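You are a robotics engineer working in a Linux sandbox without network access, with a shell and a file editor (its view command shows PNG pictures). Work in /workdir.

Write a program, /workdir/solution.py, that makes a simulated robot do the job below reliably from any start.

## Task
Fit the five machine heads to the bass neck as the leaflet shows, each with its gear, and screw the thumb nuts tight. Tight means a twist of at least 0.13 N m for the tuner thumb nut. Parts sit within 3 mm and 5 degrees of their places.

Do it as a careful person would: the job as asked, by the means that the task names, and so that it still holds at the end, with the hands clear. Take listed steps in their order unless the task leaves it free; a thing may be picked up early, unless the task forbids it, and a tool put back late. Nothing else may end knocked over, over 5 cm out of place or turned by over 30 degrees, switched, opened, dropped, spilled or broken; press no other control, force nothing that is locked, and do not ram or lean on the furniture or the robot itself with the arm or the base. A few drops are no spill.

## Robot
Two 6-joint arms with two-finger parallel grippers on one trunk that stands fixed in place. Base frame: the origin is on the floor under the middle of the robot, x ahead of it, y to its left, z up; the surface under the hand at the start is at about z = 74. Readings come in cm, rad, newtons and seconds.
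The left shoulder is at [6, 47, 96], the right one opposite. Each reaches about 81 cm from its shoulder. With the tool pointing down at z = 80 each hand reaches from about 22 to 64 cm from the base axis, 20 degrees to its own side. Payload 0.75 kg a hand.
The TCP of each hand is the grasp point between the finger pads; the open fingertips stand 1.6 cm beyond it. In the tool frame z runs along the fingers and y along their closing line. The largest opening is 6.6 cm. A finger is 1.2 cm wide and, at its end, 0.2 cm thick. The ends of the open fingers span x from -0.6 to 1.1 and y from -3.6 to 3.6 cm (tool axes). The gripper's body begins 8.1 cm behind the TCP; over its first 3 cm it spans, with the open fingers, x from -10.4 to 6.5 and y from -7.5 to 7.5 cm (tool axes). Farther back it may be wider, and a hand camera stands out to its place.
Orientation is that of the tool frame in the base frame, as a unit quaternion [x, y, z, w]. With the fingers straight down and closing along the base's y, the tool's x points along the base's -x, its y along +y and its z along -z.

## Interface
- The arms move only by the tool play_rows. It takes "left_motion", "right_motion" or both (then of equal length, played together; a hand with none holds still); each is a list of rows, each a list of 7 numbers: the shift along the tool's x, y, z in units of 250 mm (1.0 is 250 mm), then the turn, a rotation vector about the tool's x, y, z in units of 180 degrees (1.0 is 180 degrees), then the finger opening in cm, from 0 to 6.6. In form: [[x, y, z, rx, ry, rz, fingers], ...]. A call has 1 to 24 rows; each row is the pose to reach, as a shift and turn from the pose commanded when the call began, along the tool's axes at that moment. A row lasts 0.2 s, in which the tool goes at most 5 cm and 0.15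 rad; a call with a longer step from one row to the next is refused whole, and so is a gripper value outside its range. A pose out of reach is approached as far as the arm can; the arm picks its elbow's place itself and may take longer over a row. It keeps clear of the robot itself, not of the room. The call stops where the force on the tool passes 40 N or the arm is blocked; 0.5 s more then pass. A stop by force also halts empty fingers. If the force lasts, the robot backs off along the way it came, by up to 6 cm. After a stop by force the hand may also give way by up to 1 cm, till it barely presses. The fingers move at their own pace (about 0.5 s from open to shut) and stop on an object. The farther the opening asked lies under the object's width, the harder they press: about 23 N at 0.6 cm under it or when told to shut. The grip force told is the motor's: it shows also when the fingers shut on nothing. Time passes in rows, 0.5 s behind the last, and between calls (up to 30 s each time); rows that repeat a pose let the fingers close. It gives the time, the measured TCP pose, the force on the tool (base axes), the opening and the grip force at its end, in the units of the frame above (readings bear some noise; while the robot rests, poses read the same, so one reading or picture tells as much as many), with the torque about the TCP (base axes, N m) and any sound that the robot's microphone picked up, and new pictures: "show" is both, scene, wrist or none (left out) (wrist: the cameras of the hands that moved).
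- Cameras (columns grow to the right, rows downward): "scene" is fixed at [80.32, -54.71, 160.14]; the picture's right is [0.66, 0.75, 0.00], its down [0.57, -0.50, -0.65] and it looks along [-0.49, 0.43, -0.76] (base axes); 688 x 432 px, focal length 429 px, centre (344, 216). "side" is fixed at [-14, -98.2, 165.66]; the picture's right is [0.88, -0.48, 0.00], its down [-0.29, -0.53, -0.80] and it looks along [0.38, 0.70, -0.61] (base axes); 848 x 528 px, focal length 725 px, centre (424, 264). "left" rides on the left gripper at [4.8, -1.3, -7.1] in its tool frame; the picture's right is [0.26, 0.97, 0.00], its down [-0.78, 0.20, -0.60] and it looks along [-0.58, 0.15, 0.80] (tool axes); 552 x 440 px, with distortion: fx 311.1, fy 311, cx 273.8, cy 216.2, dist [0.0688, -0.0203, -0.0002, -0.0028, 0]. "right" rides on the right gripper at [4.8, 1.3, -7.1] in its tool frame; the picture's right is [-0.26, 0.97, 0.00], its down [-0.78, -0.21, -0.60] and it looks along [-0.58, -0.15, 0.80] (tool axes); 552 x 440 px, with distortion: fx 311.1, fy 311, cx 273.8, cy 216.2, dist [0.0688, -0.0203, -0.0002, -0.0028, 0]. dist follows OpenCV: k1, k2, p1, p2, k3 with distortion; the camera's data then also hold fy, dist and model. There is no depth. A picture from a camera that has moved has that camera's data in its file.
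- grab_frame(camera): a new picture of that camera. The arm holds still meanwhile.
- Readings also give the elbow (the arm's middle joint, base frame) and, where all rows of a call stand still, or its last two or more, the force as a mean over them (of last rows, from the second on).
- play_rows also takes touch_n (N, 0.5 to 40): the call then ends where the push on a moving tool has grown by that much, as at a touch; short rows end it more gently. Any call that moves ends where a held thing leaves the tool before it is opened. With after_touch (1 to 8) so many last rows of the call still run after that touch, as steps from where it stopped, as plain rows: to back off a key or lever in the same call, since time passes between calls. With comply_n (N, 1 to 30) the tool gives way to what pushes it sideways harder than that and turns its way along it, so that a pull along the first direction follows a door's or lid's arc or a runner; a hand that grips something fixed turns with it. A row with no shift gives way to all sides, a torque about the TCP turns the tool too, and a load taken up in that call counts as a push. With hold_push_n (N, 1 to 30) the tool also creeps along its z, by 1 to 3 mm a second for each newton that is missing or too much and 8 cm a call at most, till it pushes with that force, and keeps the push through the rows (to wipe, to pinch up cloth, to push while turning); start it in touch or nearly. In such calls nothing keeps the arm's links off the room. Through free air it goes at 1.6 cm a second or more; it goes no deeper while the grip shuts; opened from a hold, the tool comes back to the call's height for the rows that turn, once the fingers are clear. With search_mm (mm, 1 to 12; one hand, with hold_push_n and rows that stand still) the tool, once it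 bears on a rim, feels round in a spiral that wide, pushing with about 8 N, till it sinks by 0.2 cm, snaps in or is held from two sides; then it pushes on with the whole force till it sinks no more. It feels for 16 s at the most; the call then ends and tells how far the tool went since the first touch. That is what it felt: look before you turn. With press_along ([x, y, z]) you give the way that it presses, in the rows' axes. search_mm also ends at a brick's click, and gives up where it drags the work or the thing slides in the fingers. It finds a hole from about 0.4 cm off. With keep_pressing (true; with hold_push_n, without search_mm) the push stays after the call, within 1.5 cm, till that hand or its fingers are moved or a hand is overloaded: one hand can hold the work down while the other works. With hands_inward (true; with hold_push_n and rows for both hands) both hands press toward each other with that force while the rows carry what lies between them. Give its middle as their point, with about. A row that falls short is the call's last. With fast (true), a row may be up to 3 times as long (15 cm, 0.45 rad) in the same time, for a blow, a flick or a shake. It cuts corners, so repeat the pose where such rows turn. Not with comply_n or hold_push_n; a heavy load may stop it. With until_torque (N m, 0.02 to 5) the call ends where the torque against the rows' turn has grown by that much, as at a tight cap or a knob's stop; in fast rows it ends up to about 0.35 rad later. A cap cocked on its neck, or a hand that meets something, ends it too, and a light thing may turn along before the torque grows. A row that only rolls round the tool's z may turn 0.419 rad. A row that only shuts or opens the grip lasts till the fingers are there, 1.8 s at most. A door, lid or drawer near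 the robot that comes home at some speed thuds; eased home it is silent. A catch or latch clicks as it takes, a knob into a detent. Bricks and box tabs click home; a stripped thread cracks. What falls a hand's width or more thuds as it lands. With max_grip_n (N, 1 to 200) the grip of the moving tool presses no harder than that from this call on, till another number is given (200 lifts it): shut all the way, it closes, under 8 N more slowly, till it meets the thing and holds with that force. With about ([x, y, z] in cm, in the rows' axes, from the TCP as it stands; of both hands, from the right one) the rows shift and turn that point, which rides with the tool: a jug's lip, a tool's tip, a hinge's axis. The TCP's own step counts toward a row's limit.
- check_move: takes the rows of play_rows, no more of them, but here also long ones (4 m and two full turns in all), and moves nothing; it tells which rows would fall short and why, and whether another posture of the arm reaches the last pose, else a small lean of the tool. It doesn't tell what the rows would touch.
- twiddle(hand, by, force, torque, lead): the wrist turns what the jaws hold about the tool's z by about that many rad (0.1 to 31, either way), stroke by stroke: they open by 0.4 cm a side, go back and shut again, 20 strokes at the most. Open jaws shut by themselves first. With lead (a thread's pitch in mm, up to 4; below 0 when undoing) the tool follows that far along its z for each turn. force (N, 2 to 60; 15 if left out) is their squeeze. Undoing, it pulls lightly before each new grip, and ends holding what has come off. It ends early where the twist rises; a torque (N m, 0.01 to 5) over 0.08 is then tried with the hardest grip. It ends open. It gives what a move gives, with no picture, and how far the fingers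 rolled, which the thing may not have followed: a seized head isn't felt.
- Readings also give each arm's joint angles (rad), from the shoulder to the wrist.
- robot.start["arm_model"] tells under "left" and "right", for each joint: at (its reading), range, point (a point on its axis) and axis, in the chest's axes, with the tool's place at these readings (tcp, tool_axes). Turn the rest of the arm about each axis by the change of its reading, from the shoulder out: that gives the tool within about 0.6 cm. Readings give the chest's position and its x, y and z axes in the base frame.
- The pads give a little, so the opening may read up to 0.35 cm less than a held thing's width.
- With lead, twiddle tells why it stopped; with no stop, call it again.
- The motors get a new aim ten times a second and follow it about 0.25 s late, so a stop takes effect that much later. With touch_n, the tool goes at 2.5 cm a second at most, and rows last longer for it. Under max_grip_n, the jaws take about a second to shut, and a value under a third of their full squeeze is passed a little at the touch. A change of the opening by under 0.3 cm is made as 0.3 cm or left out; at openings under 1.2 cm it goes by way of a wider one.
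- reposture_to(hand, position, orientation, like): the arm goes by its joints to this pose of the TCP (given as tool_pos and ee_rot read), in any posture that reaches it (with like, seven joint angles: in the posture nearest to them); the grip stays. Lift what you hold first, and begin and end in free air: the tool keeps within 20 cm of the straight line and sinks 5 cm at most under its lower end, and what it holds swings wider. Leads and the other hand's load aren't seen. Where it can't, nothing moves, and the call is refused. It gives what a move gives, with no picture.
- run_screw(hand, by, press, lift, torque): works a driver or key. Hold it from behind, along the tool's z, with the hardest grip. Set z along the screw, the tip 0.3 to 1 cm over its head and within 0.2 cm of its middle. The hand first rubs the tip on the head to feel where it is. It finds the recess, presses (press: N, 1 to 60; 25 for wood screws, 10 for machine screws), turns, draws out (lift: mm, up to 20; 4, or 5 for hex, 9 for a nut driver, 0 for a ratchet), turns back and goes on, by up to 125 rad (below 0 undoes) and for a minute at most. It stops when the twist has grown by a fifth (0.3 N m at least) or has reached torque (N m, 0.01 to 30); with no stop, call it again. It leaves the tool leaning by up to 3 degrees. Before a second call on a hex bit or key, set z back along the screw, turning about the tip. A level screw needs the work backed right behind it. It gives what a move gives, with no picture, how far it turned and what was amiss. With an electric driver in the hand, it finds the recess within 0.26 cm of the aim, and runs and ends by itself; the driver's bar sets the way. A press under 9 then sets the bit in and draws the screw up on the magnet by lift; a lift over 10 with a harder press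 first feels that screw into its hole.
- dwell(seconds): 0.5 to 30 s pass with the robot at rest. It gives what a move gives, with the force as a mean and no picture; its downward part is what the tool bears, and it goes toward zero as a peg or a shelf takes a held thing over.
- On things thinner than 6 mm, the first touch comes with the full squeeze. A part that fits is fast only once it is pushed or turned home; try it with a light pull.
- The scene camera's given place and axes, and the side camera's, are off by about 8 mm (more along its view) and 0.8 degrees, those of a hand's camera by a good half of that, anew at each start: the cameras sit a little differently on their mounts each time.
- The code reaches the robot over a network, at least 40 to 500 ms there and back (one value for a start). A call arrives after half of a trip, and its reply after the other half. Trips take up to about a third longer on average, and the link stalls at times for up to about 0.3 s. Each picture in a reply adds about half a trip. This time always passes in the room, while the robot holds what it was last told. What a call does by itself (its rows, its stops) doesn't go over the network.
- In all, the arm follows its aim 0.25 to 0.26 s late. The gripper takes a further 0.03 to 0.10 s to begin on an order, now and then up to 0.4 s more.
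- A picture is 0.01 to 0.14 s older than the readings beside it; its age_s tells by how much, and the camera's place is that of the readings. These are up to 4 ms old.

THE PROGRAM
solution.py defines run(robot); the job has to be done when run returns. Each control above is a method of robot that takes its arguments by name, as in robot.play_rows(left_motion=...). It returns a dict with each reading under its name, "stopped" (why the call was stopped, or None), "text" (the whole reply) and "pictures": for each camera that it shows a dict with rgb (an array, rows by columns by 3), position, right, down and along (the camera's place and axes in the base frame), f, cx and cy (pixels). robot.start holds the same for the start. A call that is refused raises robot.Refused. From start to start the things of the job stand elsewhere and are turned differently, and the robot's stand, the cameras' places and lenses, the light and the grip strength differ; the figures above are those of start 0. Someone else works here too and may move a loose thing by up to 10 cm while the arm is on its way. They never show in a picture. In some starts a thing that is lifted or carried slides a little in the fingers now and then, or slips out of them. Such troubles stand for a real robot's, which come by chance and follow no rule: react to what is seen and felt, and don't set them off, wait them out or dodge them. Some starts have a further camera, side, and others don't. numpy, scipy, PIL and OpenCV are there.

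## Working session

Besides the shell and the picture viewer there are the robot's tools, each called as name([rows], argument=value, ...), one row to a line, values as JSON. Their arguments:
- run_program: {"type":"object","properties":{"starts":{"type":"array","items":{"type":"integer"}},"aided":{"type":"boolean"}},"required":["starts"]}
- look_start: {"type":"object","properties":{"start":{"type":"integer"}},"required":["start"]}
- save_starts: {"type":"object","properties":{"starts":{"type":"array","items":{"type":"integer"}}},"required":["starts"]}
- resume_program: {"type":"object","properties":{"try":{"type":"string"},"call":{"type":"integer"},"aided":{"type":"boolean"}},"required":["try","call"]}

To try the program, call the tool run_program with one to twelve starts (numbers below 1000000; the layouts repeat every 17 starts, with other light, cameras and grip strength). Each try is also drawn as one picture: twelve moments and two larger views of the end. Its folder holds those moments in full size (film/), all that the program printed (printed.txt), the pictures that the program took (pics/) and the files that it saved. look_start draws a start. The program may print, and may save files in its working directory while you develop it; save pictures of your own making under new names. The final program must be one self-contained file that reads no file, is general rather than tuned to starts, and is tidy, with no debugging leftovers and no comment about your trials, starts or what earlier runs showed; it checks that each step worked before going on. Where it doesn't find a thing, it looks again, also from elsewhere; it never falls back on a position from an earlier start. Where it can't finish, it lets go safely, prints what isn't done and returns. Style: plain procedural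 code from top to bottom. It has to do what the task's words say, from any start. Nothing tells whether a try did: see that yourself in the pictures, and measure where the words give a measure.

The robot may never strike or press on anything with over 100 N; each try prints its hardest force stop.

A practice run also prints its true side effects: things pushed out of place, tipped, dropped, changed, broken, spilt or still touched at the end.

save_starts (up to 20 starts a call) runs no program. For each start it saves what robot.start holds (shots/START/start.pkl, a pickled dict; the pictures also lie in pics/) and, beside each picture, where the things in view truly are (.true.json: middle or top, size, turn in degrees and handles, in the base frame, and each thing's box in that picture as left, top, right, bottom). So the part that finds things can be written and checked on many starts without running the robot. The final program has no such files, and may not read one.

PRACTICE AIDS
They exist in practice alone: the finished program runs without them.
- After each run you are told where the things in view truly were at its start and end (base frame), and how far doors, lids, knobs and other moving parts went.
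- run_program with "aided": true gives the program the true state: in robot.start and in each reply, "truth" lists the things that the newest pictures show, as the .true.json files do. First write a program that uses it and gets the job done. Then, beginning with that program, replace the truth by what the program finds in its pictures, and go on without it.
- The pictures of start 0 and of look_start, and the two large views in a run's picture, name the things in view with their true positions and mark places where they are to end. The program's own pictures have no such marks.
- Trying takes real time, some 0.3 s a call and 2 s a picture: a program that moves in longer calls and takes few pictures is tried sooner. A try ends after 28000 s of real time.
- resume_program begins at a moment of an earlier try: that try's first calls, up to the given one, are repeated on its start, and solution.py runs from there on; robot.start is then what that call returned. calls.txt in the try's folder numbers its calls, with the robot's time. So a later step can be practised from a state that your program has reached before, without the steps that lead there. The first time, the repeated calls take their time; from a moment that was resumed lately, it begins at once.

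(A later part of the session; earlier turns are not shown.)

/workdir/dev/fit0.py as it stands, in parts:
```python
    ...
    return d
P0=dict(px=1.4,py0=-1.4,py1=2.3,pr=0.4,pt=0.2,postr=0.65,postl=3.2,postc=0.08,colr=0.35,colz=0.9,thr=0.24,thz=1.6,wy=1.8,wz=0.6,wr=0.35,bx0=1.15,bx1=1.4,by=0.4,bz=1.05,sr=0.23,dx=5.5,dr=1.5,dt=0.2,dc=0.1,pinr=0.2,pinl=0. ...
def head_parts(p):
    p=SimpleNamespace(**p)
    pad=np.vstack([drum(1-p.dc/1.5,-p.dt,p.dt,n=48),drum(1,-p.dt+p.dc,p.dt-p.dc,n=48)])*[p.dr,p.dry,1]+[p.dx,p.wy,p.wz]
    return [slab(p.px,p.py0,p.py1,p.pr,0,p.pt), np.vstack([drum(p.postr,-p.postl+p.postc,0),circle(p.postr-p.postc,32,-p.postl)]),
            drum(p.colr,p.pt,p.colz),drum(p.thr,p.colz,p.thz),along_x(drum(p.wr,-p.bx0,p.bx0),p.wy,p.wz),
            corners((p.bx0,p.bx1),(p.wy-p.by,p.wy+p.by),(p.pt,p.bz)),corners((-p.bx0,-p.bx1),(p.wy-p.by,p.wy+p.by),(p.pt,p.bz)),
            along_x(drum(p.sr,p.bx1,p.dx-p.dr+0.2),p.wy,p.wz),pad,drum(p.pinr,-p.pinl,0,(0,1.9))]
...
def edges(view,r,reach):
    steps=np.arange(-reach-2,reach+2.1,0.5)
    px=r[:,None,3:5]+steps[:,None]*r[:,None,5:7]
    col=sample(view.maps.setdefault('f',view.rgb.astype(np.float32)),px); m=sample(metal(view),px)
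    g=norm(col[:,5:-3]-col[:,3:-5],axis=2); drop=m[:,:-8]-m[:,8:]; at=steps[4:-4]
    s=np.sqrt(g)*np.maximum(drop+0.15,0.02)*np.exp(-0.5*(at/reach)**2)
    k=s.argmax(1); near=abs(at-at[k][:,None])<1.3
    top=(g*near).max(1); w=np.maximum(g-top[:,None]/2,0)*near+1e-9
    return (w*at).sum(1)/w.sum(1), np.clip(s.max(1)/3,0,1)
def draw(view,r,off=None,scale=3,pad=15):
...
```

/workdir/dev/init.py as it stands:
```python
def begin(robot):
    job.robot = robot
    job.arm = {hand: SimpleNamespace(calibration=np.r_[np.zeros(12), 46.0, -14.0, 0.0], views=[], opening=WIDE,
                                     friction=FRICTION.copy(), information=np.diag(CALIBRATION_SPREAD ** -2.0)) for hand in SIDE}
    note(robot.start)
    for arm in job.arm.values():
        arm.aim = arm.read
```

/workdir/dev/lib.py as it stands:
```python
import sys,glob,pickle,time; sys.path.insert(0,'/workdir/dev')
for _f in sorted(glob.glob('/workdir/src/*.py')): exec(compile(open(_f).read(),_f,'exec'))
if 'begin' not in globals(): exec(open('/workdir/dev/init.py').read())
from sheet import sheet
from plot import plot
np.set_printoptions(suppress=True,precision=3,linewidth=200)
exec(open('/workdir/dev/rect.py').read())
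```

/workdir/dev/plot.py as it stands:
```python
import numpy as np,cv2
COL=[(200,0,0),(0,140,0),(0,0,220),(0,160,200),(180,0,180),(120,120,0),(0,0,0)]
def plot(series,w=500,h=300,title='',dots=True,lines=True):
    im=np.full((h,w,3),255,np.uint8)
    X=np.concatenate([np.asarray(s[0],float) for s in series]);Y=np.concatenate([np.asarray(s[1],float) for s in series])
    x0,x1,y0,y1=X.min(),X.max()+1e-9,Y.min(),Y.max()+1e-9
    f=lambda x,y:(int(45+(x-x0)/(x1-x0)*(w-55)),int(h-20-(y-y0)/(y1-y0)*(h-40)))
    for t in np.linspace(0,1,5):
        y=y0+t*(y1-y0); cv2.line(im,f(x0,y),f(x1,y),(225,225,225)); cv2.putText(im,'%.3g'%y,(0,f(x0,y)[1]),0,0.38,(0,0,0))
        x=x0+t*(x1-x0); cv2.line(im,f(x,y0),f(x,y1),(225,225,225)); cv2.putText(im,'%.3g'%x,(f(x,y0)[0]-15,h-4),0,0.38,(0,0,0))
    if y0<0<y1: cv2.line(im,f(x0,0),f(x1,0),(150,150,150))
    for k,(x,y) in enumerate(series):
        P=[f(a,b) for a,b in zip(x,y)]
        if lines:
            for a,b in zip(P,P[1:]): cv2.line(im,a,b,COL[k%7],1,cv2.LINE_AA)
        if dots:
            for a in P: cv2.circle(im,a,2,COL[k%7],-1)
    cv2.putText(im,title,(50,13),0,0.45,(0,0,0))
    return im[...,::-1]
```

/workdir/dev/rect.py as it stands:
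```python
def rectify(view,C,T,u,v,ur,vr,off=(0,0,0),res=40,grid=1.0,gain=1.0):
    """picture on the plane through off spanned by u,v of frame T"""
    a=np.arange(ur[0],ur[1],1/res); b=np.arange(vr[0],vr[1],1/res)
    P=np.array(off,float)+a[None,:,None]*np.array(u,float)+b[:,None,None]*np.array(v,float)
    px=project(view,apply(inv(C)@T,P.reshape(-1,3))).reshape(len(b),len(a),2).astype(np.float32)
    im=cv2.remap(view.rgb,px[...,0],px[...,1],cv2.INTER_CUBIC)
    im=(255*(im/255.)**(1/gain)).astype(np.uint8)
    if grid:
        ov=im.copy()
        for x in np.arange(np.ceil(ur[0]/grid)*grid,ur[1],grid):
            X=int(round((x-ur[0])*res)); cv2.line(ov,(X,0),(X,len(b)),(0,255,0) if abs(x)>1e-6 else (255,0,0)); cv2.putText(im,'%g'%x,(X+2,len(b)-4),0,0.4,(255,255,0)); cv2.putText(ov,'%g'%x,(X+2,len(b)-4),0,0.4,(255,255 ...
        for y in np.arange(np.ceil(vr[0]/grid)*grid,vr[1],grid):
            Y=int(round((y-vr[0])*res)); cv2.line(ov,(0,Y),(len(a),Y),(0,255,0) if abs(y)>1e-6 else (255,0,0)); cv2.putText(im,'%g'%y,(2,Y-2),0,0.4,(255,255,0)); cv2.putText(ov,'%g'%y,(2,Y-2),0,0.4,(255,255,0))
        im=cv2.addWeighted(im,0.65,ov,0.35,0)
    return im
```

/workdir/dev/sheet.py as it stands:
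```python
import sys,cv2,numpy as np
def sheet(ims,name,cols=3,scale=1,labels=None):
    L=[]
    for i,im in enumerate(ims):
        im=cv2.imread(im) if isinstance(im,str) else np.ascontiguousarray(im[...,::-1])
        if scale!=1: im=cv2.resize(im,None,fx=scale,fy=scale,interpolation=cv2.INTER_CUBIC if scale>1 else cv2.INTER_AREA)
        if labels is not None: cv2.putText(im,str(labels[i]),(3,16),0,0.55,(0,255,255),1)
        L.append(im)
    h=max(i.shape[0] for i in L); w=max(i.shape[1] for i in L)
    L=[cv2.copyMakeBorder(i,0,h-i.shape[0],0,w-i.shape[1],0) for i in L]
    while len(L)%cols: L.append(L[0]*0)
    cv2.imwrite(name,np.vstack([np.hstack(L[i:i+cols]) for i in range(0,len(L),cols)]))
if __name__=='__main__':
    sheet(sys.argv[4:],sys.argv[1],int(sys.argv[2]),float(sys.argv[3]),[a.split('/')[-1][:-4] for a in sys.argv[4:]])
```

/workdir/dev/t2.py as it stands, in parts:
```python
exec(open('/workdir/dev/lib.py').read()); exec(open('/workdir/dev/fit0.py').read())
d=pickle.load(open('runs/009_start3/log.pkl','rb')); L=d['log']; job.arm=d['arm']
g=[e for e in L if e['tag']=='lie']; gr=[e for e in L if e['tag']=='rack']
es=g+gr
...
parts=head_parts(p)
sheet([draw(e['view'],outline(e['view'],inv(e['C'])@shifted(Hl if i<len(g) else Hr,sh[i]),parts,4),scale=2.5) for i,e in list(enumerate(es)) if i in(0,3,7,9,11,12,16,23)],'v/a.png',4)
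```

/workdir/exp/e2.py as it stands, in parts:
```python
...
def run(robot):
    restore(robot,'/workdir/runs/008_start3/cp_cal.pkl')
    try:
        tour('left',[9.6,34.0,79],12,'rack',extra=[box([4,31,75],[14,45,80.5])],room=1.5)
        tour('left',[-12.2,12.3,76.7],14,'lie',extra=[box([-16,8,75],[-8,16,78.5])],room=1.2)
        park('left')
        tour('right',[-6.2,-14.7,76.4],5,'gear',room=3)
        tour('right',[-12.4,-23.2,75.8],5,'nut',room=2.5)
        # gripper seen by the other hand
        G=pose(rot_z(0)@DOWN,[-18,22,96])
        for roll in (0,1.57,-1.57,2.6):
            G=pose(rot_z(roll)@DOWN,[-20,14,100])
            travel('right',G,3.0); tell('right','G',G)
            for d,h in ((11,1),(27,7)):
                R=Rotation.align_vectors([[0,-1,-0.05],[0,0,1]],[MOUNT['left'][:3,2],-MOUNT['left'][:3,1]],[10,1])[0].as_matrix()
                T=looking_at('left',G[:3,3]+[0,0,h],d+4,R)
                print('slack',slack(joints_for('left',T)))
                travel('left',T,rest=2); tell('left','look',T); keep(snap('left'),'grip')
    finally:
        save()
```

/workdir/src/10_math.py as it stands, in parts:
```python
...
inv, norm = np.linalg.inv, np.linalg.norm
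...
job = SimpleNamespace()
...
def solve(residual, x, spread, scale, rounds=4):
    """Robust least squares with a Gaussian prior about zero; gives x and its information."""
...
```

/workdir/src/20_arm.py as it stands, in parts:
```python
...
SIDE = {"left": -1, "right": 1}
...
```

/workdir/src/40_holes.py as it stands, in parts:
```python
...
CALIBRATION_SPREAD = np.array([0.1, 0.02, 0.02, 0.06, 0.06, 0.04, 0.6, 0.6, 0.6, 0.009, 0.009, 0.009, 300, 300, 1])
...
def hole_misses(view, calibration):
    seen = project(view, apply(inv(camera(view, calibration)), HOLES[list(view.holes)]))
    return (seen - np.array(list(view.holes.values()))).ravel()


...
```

View /workdir/v/a.png

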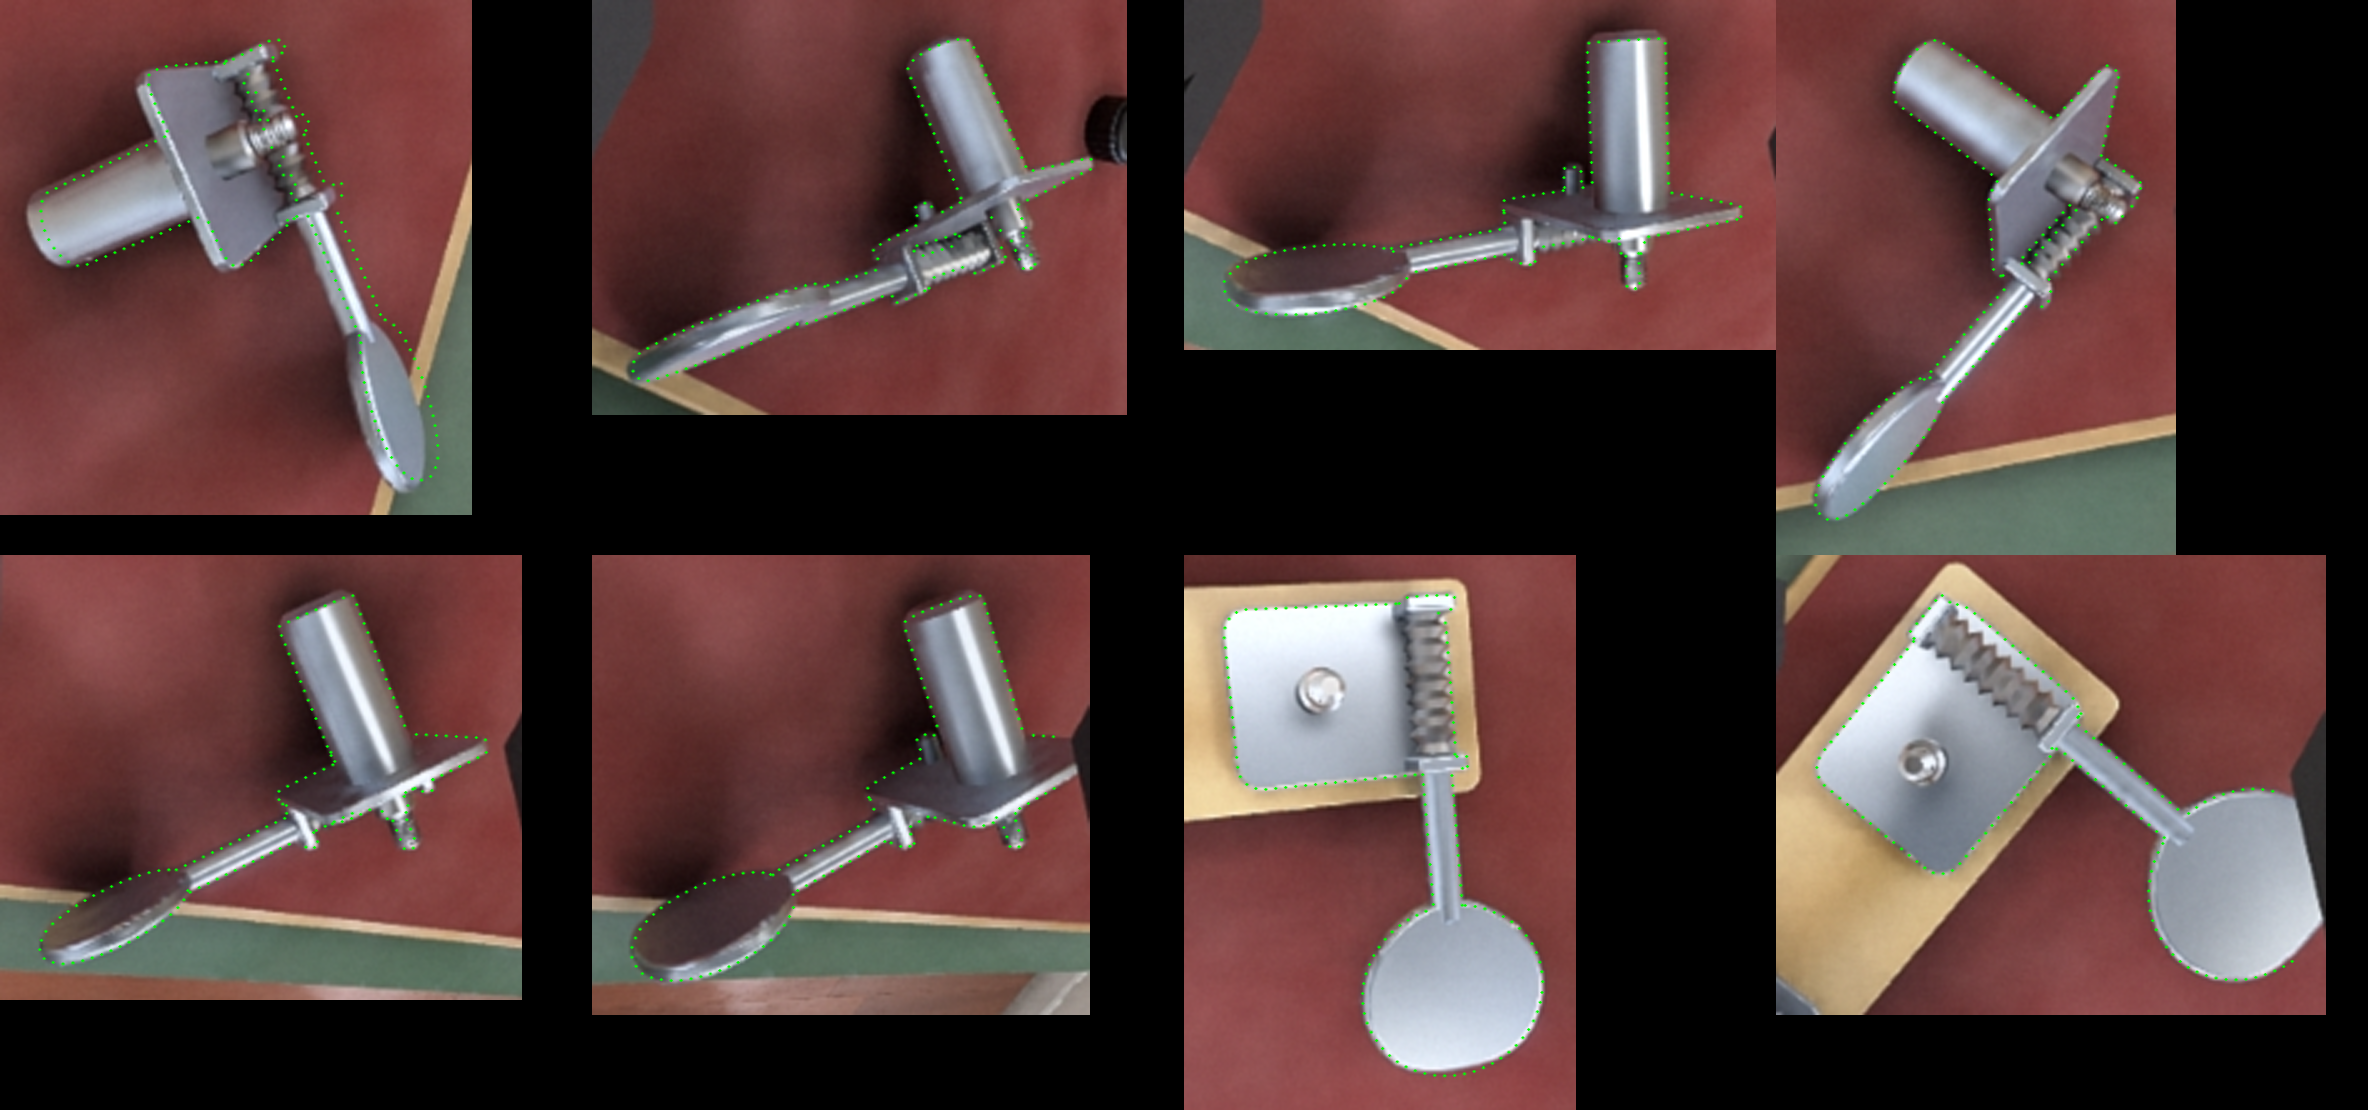

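```bash
cd /workdir && cat > dev/t3.py <<'E'
exec(open('/workdir/dev/lib.py').read())
import json
for st in range(17):
    for f in glob.glob('shots/%d/pics/*.true.json'%st):
        t=json.load(open(f))['things']; n=[x for x in t if 'neck' in x['name'] and 'board' not in x['name']]; b=[x for x in t if 'board' in x['name']]
        if n and b: print(st,np.subtract(n[0]['centre'],b[0]['centre']),n[0]['yaw'],n[0]['foot_top_z']); break
H0=HOLES.copy()
for run in ('008_start3','008_start9'):
    job.arm=pickle.load(open('runs/%s/cp_cal.pkl'%run,'rb'))['job']['arm']
    a=job.arm['left']
    print([sorted(v.holes) and [int(k) for k in v.holes] for v in a.views])
    def misses(x,split=False):
        global HOLES
        HOLES=H0.copy(); HOLES[10:14]+=x[15:18]; HOLES[14:]+=x[18:21]
        r=[hole_misses(v,x[:15]) for v in a.views]
        return r if split else np.concatenate(r)
    x,I=solve(misses,np.r_[a.calibration,np.zeros(6)],np.r_[CALIBRATION_SPREAD,np.ones(6)],0.3,5)
    print(x,'\n',np.sqrt(np.diag(inv(I))),'\n',[round(float(r.std()),2) for r in misses(x,True)])
E
python3 dev/t3.py
```

```text
[[0, 2, 3, 6, 8, 11], [10, 11, 13, 18, 19], [11, 13, 18, 19], [10, 11, 12, 13], [10, 11, 12, 13, 18, 19], [0, 2, 4, 6, 8, 10, 11, 12, 13], [0, 2, 6, 8, 18, 19], [10, 11, 12, 13, 18, 19], [10, 12], [0, 1, 2, 3, 4, 5, 6, 7, 8, 9], [0, 2, 4, 6, 8, 10, 11, 12, 13], [0, 2, 4, 6, 8, 12, 13], [0, 1, 2, 3, 4, 6, 7, 8, 9]]
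[ -0.014  -0.006  -0.003   0.04    0.     -0.009  -0.145  -0.047   0.167   0.002   0.002   0.003  48.628 -22.905   0.219   0.085   0.014   0.001   0.068  -0.024   0.137] 
 [0.001 0.001 0.001 0.    0.    0.009 0.045 0.016 0.021 0.001 0.005 0.007 0.046 0.039 0.083 0.024 0.014 0.034 0.027 0.016 0.029] 
 [0.18, 0.07, 0.12, 0.09, 0.18, 0.13, 0.21, 0.09, 0.16, 0.11, 0.13, 0.14, 0.14]
[[0, 1, 2, 3, 4, 6, 7, 8], [0, 1, 2, 3, 4, 5, 6, 7, 8, 9], [10, 11, 12, 13, 18, 19], [0, 2, 4, 6, 8, 10, 11, 12, 13], [0, 1, 2, 3, 4, 5, 6, 7, 8, 9], [0, 2, 4, 6, 8, 13, 18, 19], [10, 11, 12, 13, 18, 19], [0, 1, 2, 3, 4, 5, 6, 7, 9], [10, 11, 12, 13], [0, 2, 4, 6, 8, 10, 11, 12, 13], [0, 2, 4, 6, 8], [6, 8, 10, 11, 12, 13], [0, 1, 2, 4, 6, 7, 8, 9]]
[  0.001   0.007  -0.002   0.     -0.012  -0.03   -0.09   -0.213  -0.228  -0.009  -0.002   0.     48.555 -12.796  -0.278   0.135  -0.003   0.008   0.106  -0.046  -0.069] 
 [0.001 0.001 0.001 0.    0.    0.009 0.047 0.012 0.018 0.    0.005 0.007 0.037 0.032 0.052 0.022 0.009 0.018 0.026 0.013 0.02 ] 
 [0.13, 0.08, 0.1, 0.12, 0.09, 0.12, 0.12, 0.17, 0.09, 0.19, 0.11, 0.07, 0.13]
```

```bash
cd /workdir && python3 - <<'E'
s=open('dev/fit0.py').read()
s=s.replace("view.maps.setdefault('f',view.rgb.astype(np.float32))","view.maps.setdefault('f',view.rgb.astype(np.float32)@np.float32([[1,-0.5,0.08],[-1,-0.5,0.08],[0,0.95,0.05]]))")
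s=s.replace("np.clip(s.max(1)/3,0,1)","np.clip(s.max(1)/2,0,1)")
open('dev/fit0.py','w').write(s)
s=open('dev/t2.py').read()
s=s.replace("g=[e for e in L if e['tag']=='lie'];","g=[e for e in L if e['tag']=='lie'][3:];").replace("in(0,3,7,9,11,12,16,23)","in(0,2,4,6,8,10,13,20)")
open('dev/t2.py','w').write(s)
E
python3 dev/t2.py | head -22
```

```text
0 0.39744472377953843
1 0.35003453731799455
2 0.3121740928711879
3 0.29503501020992035
4 0.2719130021045011
5 0.23341254832288133
6 0.2263063038535691
7 0.208171950828056
8 0.17459581485222164
9 0.1767050859172054
10 0.17383548756344241
{'px': 1.536, 'py0': -1.45, 'py1': 2.526, 'pr': 0.423, 'pt': 0.174, 'postr': 0.689, 'postl': 3.08, 'postc': 0.069, 'colr': 0.331, 'colz': 0.82, 'thr': 0.205, 'thz': 1.501, 'wy': 1.942, 'wz': 0.694, 'wr': 0.387, 'bx0': 1.232, 'bx1': 1.471, 'by': 0.413, 'bz': 1.166, 'sr': 0.269, 'dx': 5.361, 'dr': 1.511, 'dt': 0.184, 'dc': 0.091, 'pinr': 0.179, 'pinl': 0.545, 'dry': 1.672}
[[ -0.626  -0.464  -0.627 -11.103]
 [  0.774  -0.269  -0.574  10.172]
 [  0.098  -0.844   0.527  77.454]
 [  0.      0.      0.      1.   ]] 
 [[-1.     0.001 -0.001 11.556]
 [-0.001 -1.    -0.001 34.951]
 [-0.001 -0.001  1.    78.888]
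 [ 0.     0.     0.     1.   ]] 
 [[-0.004  0.001  0.001]
 [-0.008 -0.002  0.002]
```

View /workdir/v/a.png

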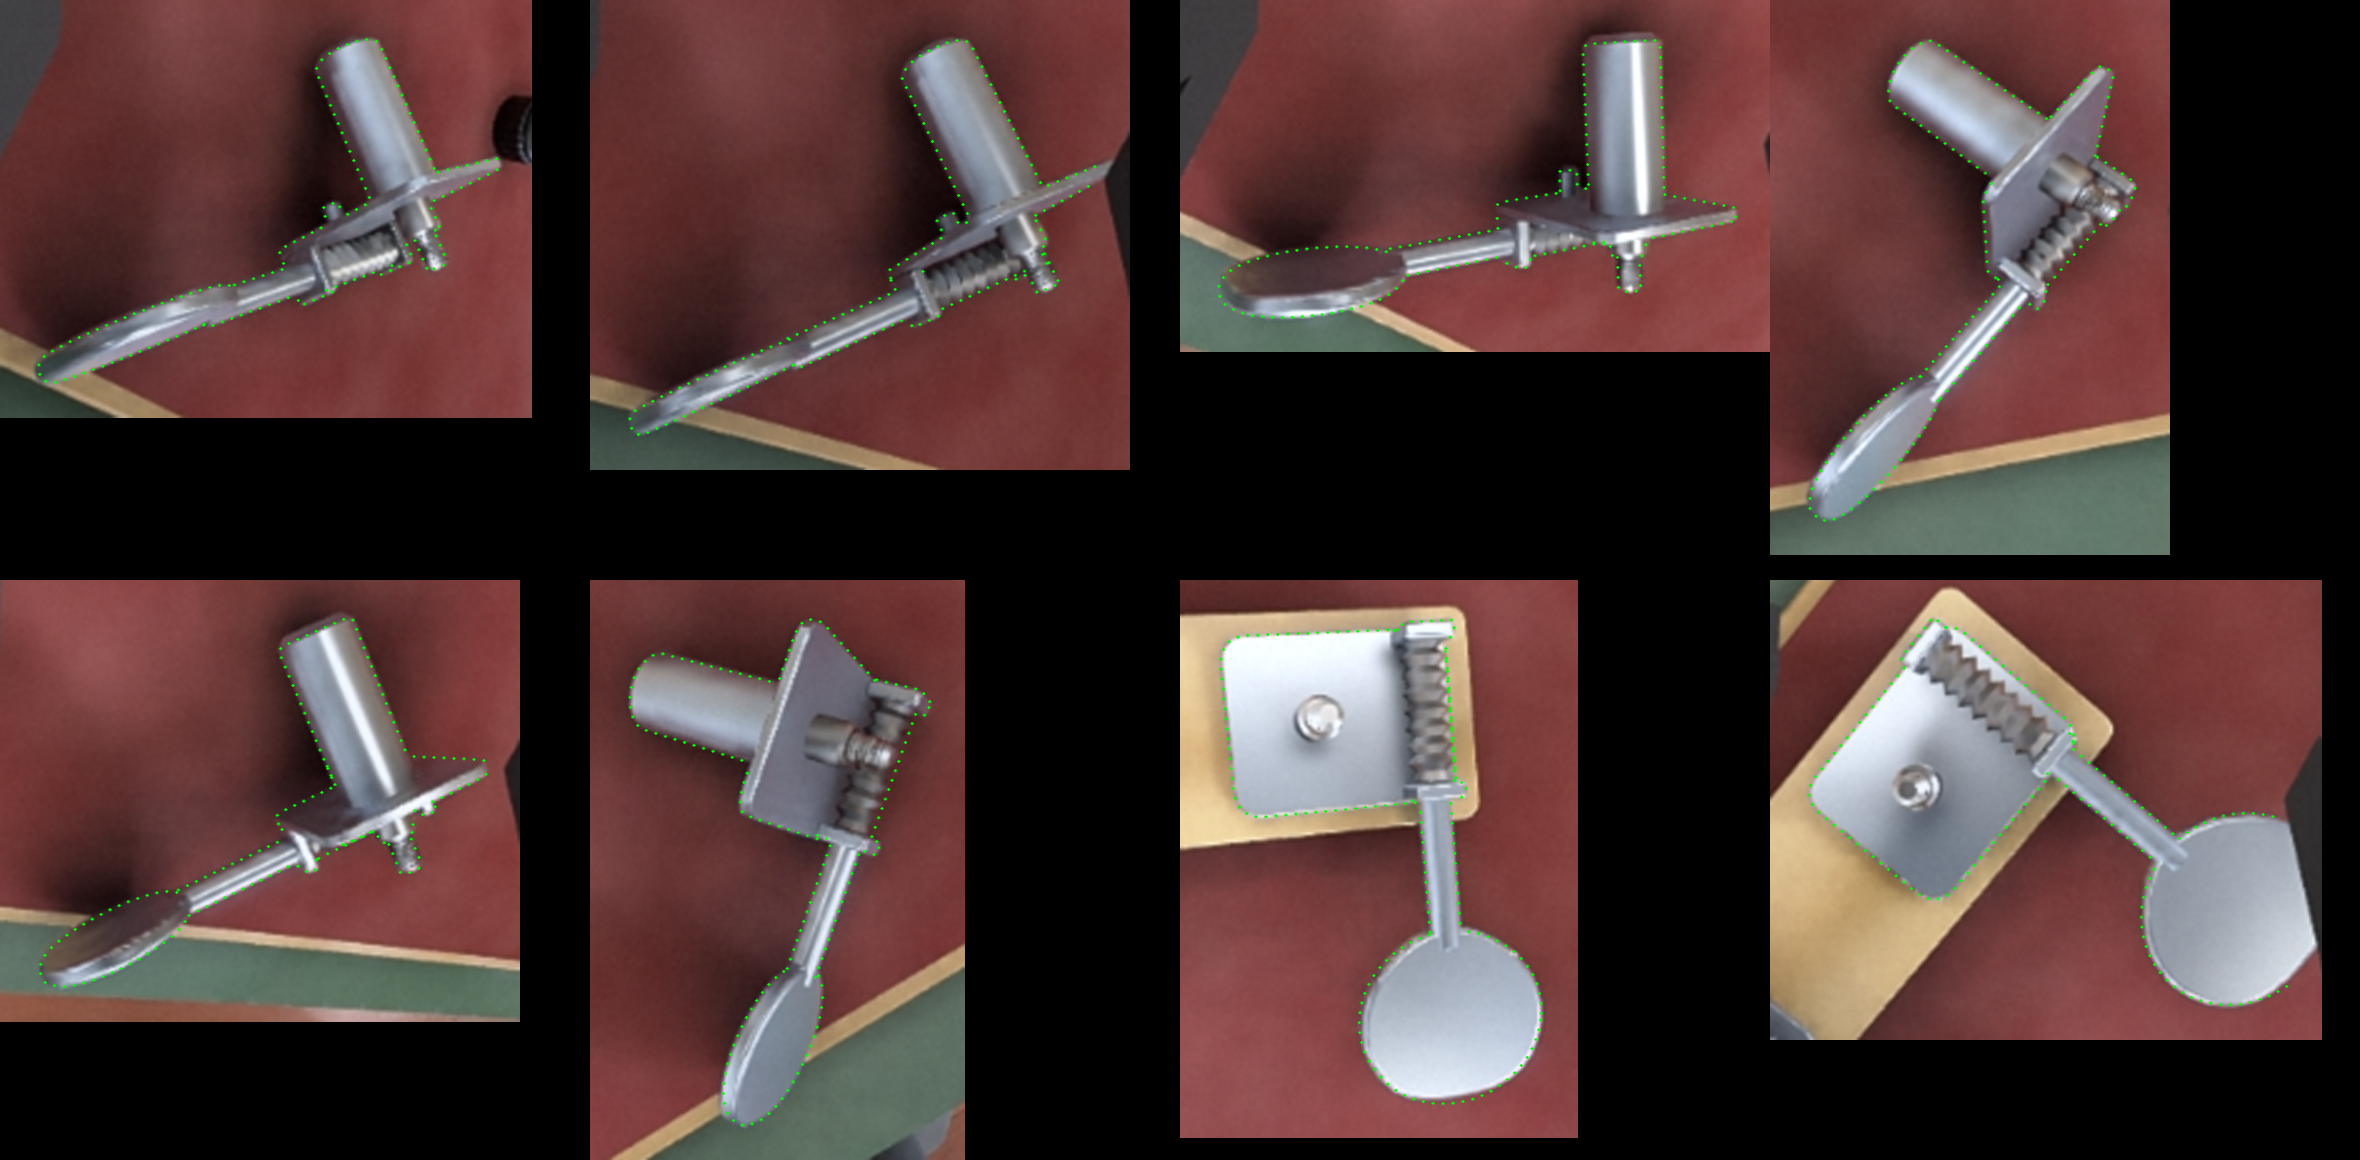

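```bash
cd /workdir && python3 - <<'E'
s=open('dev/fit0.py').read()
s=s.replace("dry=1.5)","dry=1.5,e3=0.0,e4=0.0,e5=0.0)")
s=s.replace("*[p.dr,p.dry,1]+[p.dx,p.wy,p.wz]","; a=np.arctan2(pad[:,1],pad[:,0]); pad[:,:2]*=(1+p.e3*np.cos(3*a)+p.e4*np.cos(4*a)+p.e5*np.cos(5*a))[:,None]; pad=pad*[p.dr,p.dry,1]+[p.dx,p.wy,p.wz]")
open('dev/fit0.py','w').write(s)
E
python3 dev/t2.py | sed -n 11,12p
python3 - <<'E'
exec(open('/workdir/dev/lib.py').read())
# white balance survey
for st in range(17):
    s=pickle.load(open('shots/%d/start.pkl'%st,'rb')); out=[]
    for h in SIDE:
        f=cv2.GaussianBlur(s['pictures'][h]['rgb'].astype(np.float32),(0,0),1.5)+6
        a,b=np.log(f[...,0]/f[...,1]),np.log(f[...,2]/f[...,1]); g=f[...,1]
        red=(a>0.4)&(abs(b)<0.22); green=(a<-0.1)&(b<-0.02)&(g>70)
        out+= [np.median(a[red]),np.median(b[red]),np.median(a[green]),np.median(b[green]),np.median(g[red])]
    print(st,np.array(out))
E
```

```text
10 0.13075666750896675
{'px': 1.538, 'py0': -1.449, 'py1': 2.532, 'pr': 0.424, 'pt': 0.173, 'postr': 0.689, 'postl': 3.079, 'postc': 0.071, 'colr': 0.331, 'colz': 0.818, 'thr': 0.205, 'thz': 1.498, 'wy': 1.945, 'wz': 0.693, 'wr': 0.388, 'bx0': 1.23, 'bx1': 1.473, 'by': 0.414, 'bz': 1.163, 'sr': 0.269, 'dx': 5.346, 'dr': 1.527, 'dt': 0.18, 'dc': 0.09, 'pinr': 0.171, 'pinl': 0.544, 'dry': 1.675, 'e3': -0.035, 'e4': -0.002, 'e5': -0.013}
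0 [ 0.619 -0.011 -0.237 -0.141 76.37   0.647 -0.025 -0.201 -0.144 75.074]
1 [ 0.649 -0.047 -0.196 -0.176 90.843  0.684 -0.044 -0.17  -0.164 80.408]
2 [ 0.691 -0.132 -0.146 -0.252 96.392  0.652 -0.096 -0.181 -0.212 84.535]
3 [ 0.621  0.008 -0.223 -0.128 72.591  0.649 -0.023 -0.192 -0.164 60.172]
4 [ 0.674 -0.114 -0.161 -0.236 98.494  0.637 -0.101 -0.203 -0.216 82.478]
5 [ 0.654 -0.035 -0.196 -0.157 85.241  0.624 -0.024 -0.231 -0.137 79.312]
6 [  0.675  -0.067  -0.133  -0.172 109.333   0.664  -0.03   -0.207  -0.155  61.739]
7 [ 0.614  0.048 -0.22  -0.068 97.451  0.613  0.002 -0.225 -0.116 88.15 ]
8 [ 0.698 -0.083 -0.157 -0.204 70.209  0.684 -0.07  -0.165 -0.19  75.647]
9 [  0.638  -0.057  -0.181  -0.172 103.693   0.66   -0.05   -0.181  -0.162  85.63 ]
10 [ 0.635 -0.052 -0.232 -0.188 79.086  0.616 -0.053 -0.225 -0.167 83.495]
11 [ 0.631 -0.048 -0.209 -0.175 89.127  0.662 -0.087 -0.179 -0.213 88.807]
12 [ 0.621 -0.054 -0.186 -0.16  98.777  0.657 -0.069 -0.191 -0.189 73.036]
13 [ 0.725 -0.154 -0.127 -0.276 81.822  0.701 -0.154 -0.152 -0.272 72.157]
14 [ 0.669 -0.081 -0.175 -0.209 89.452  0.739 -0.124 -0.112 -0.253 89.001]
15 [ 0.657 -0.079 -0.178 -0.189 85.789  0.666 -0.079 -0.172 -0.197 81.588]
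16 [ 0.676 -0.09  -0.158 -0.205 95.197  0.661 -0.079 -0.16  -0.193 88.616]
```

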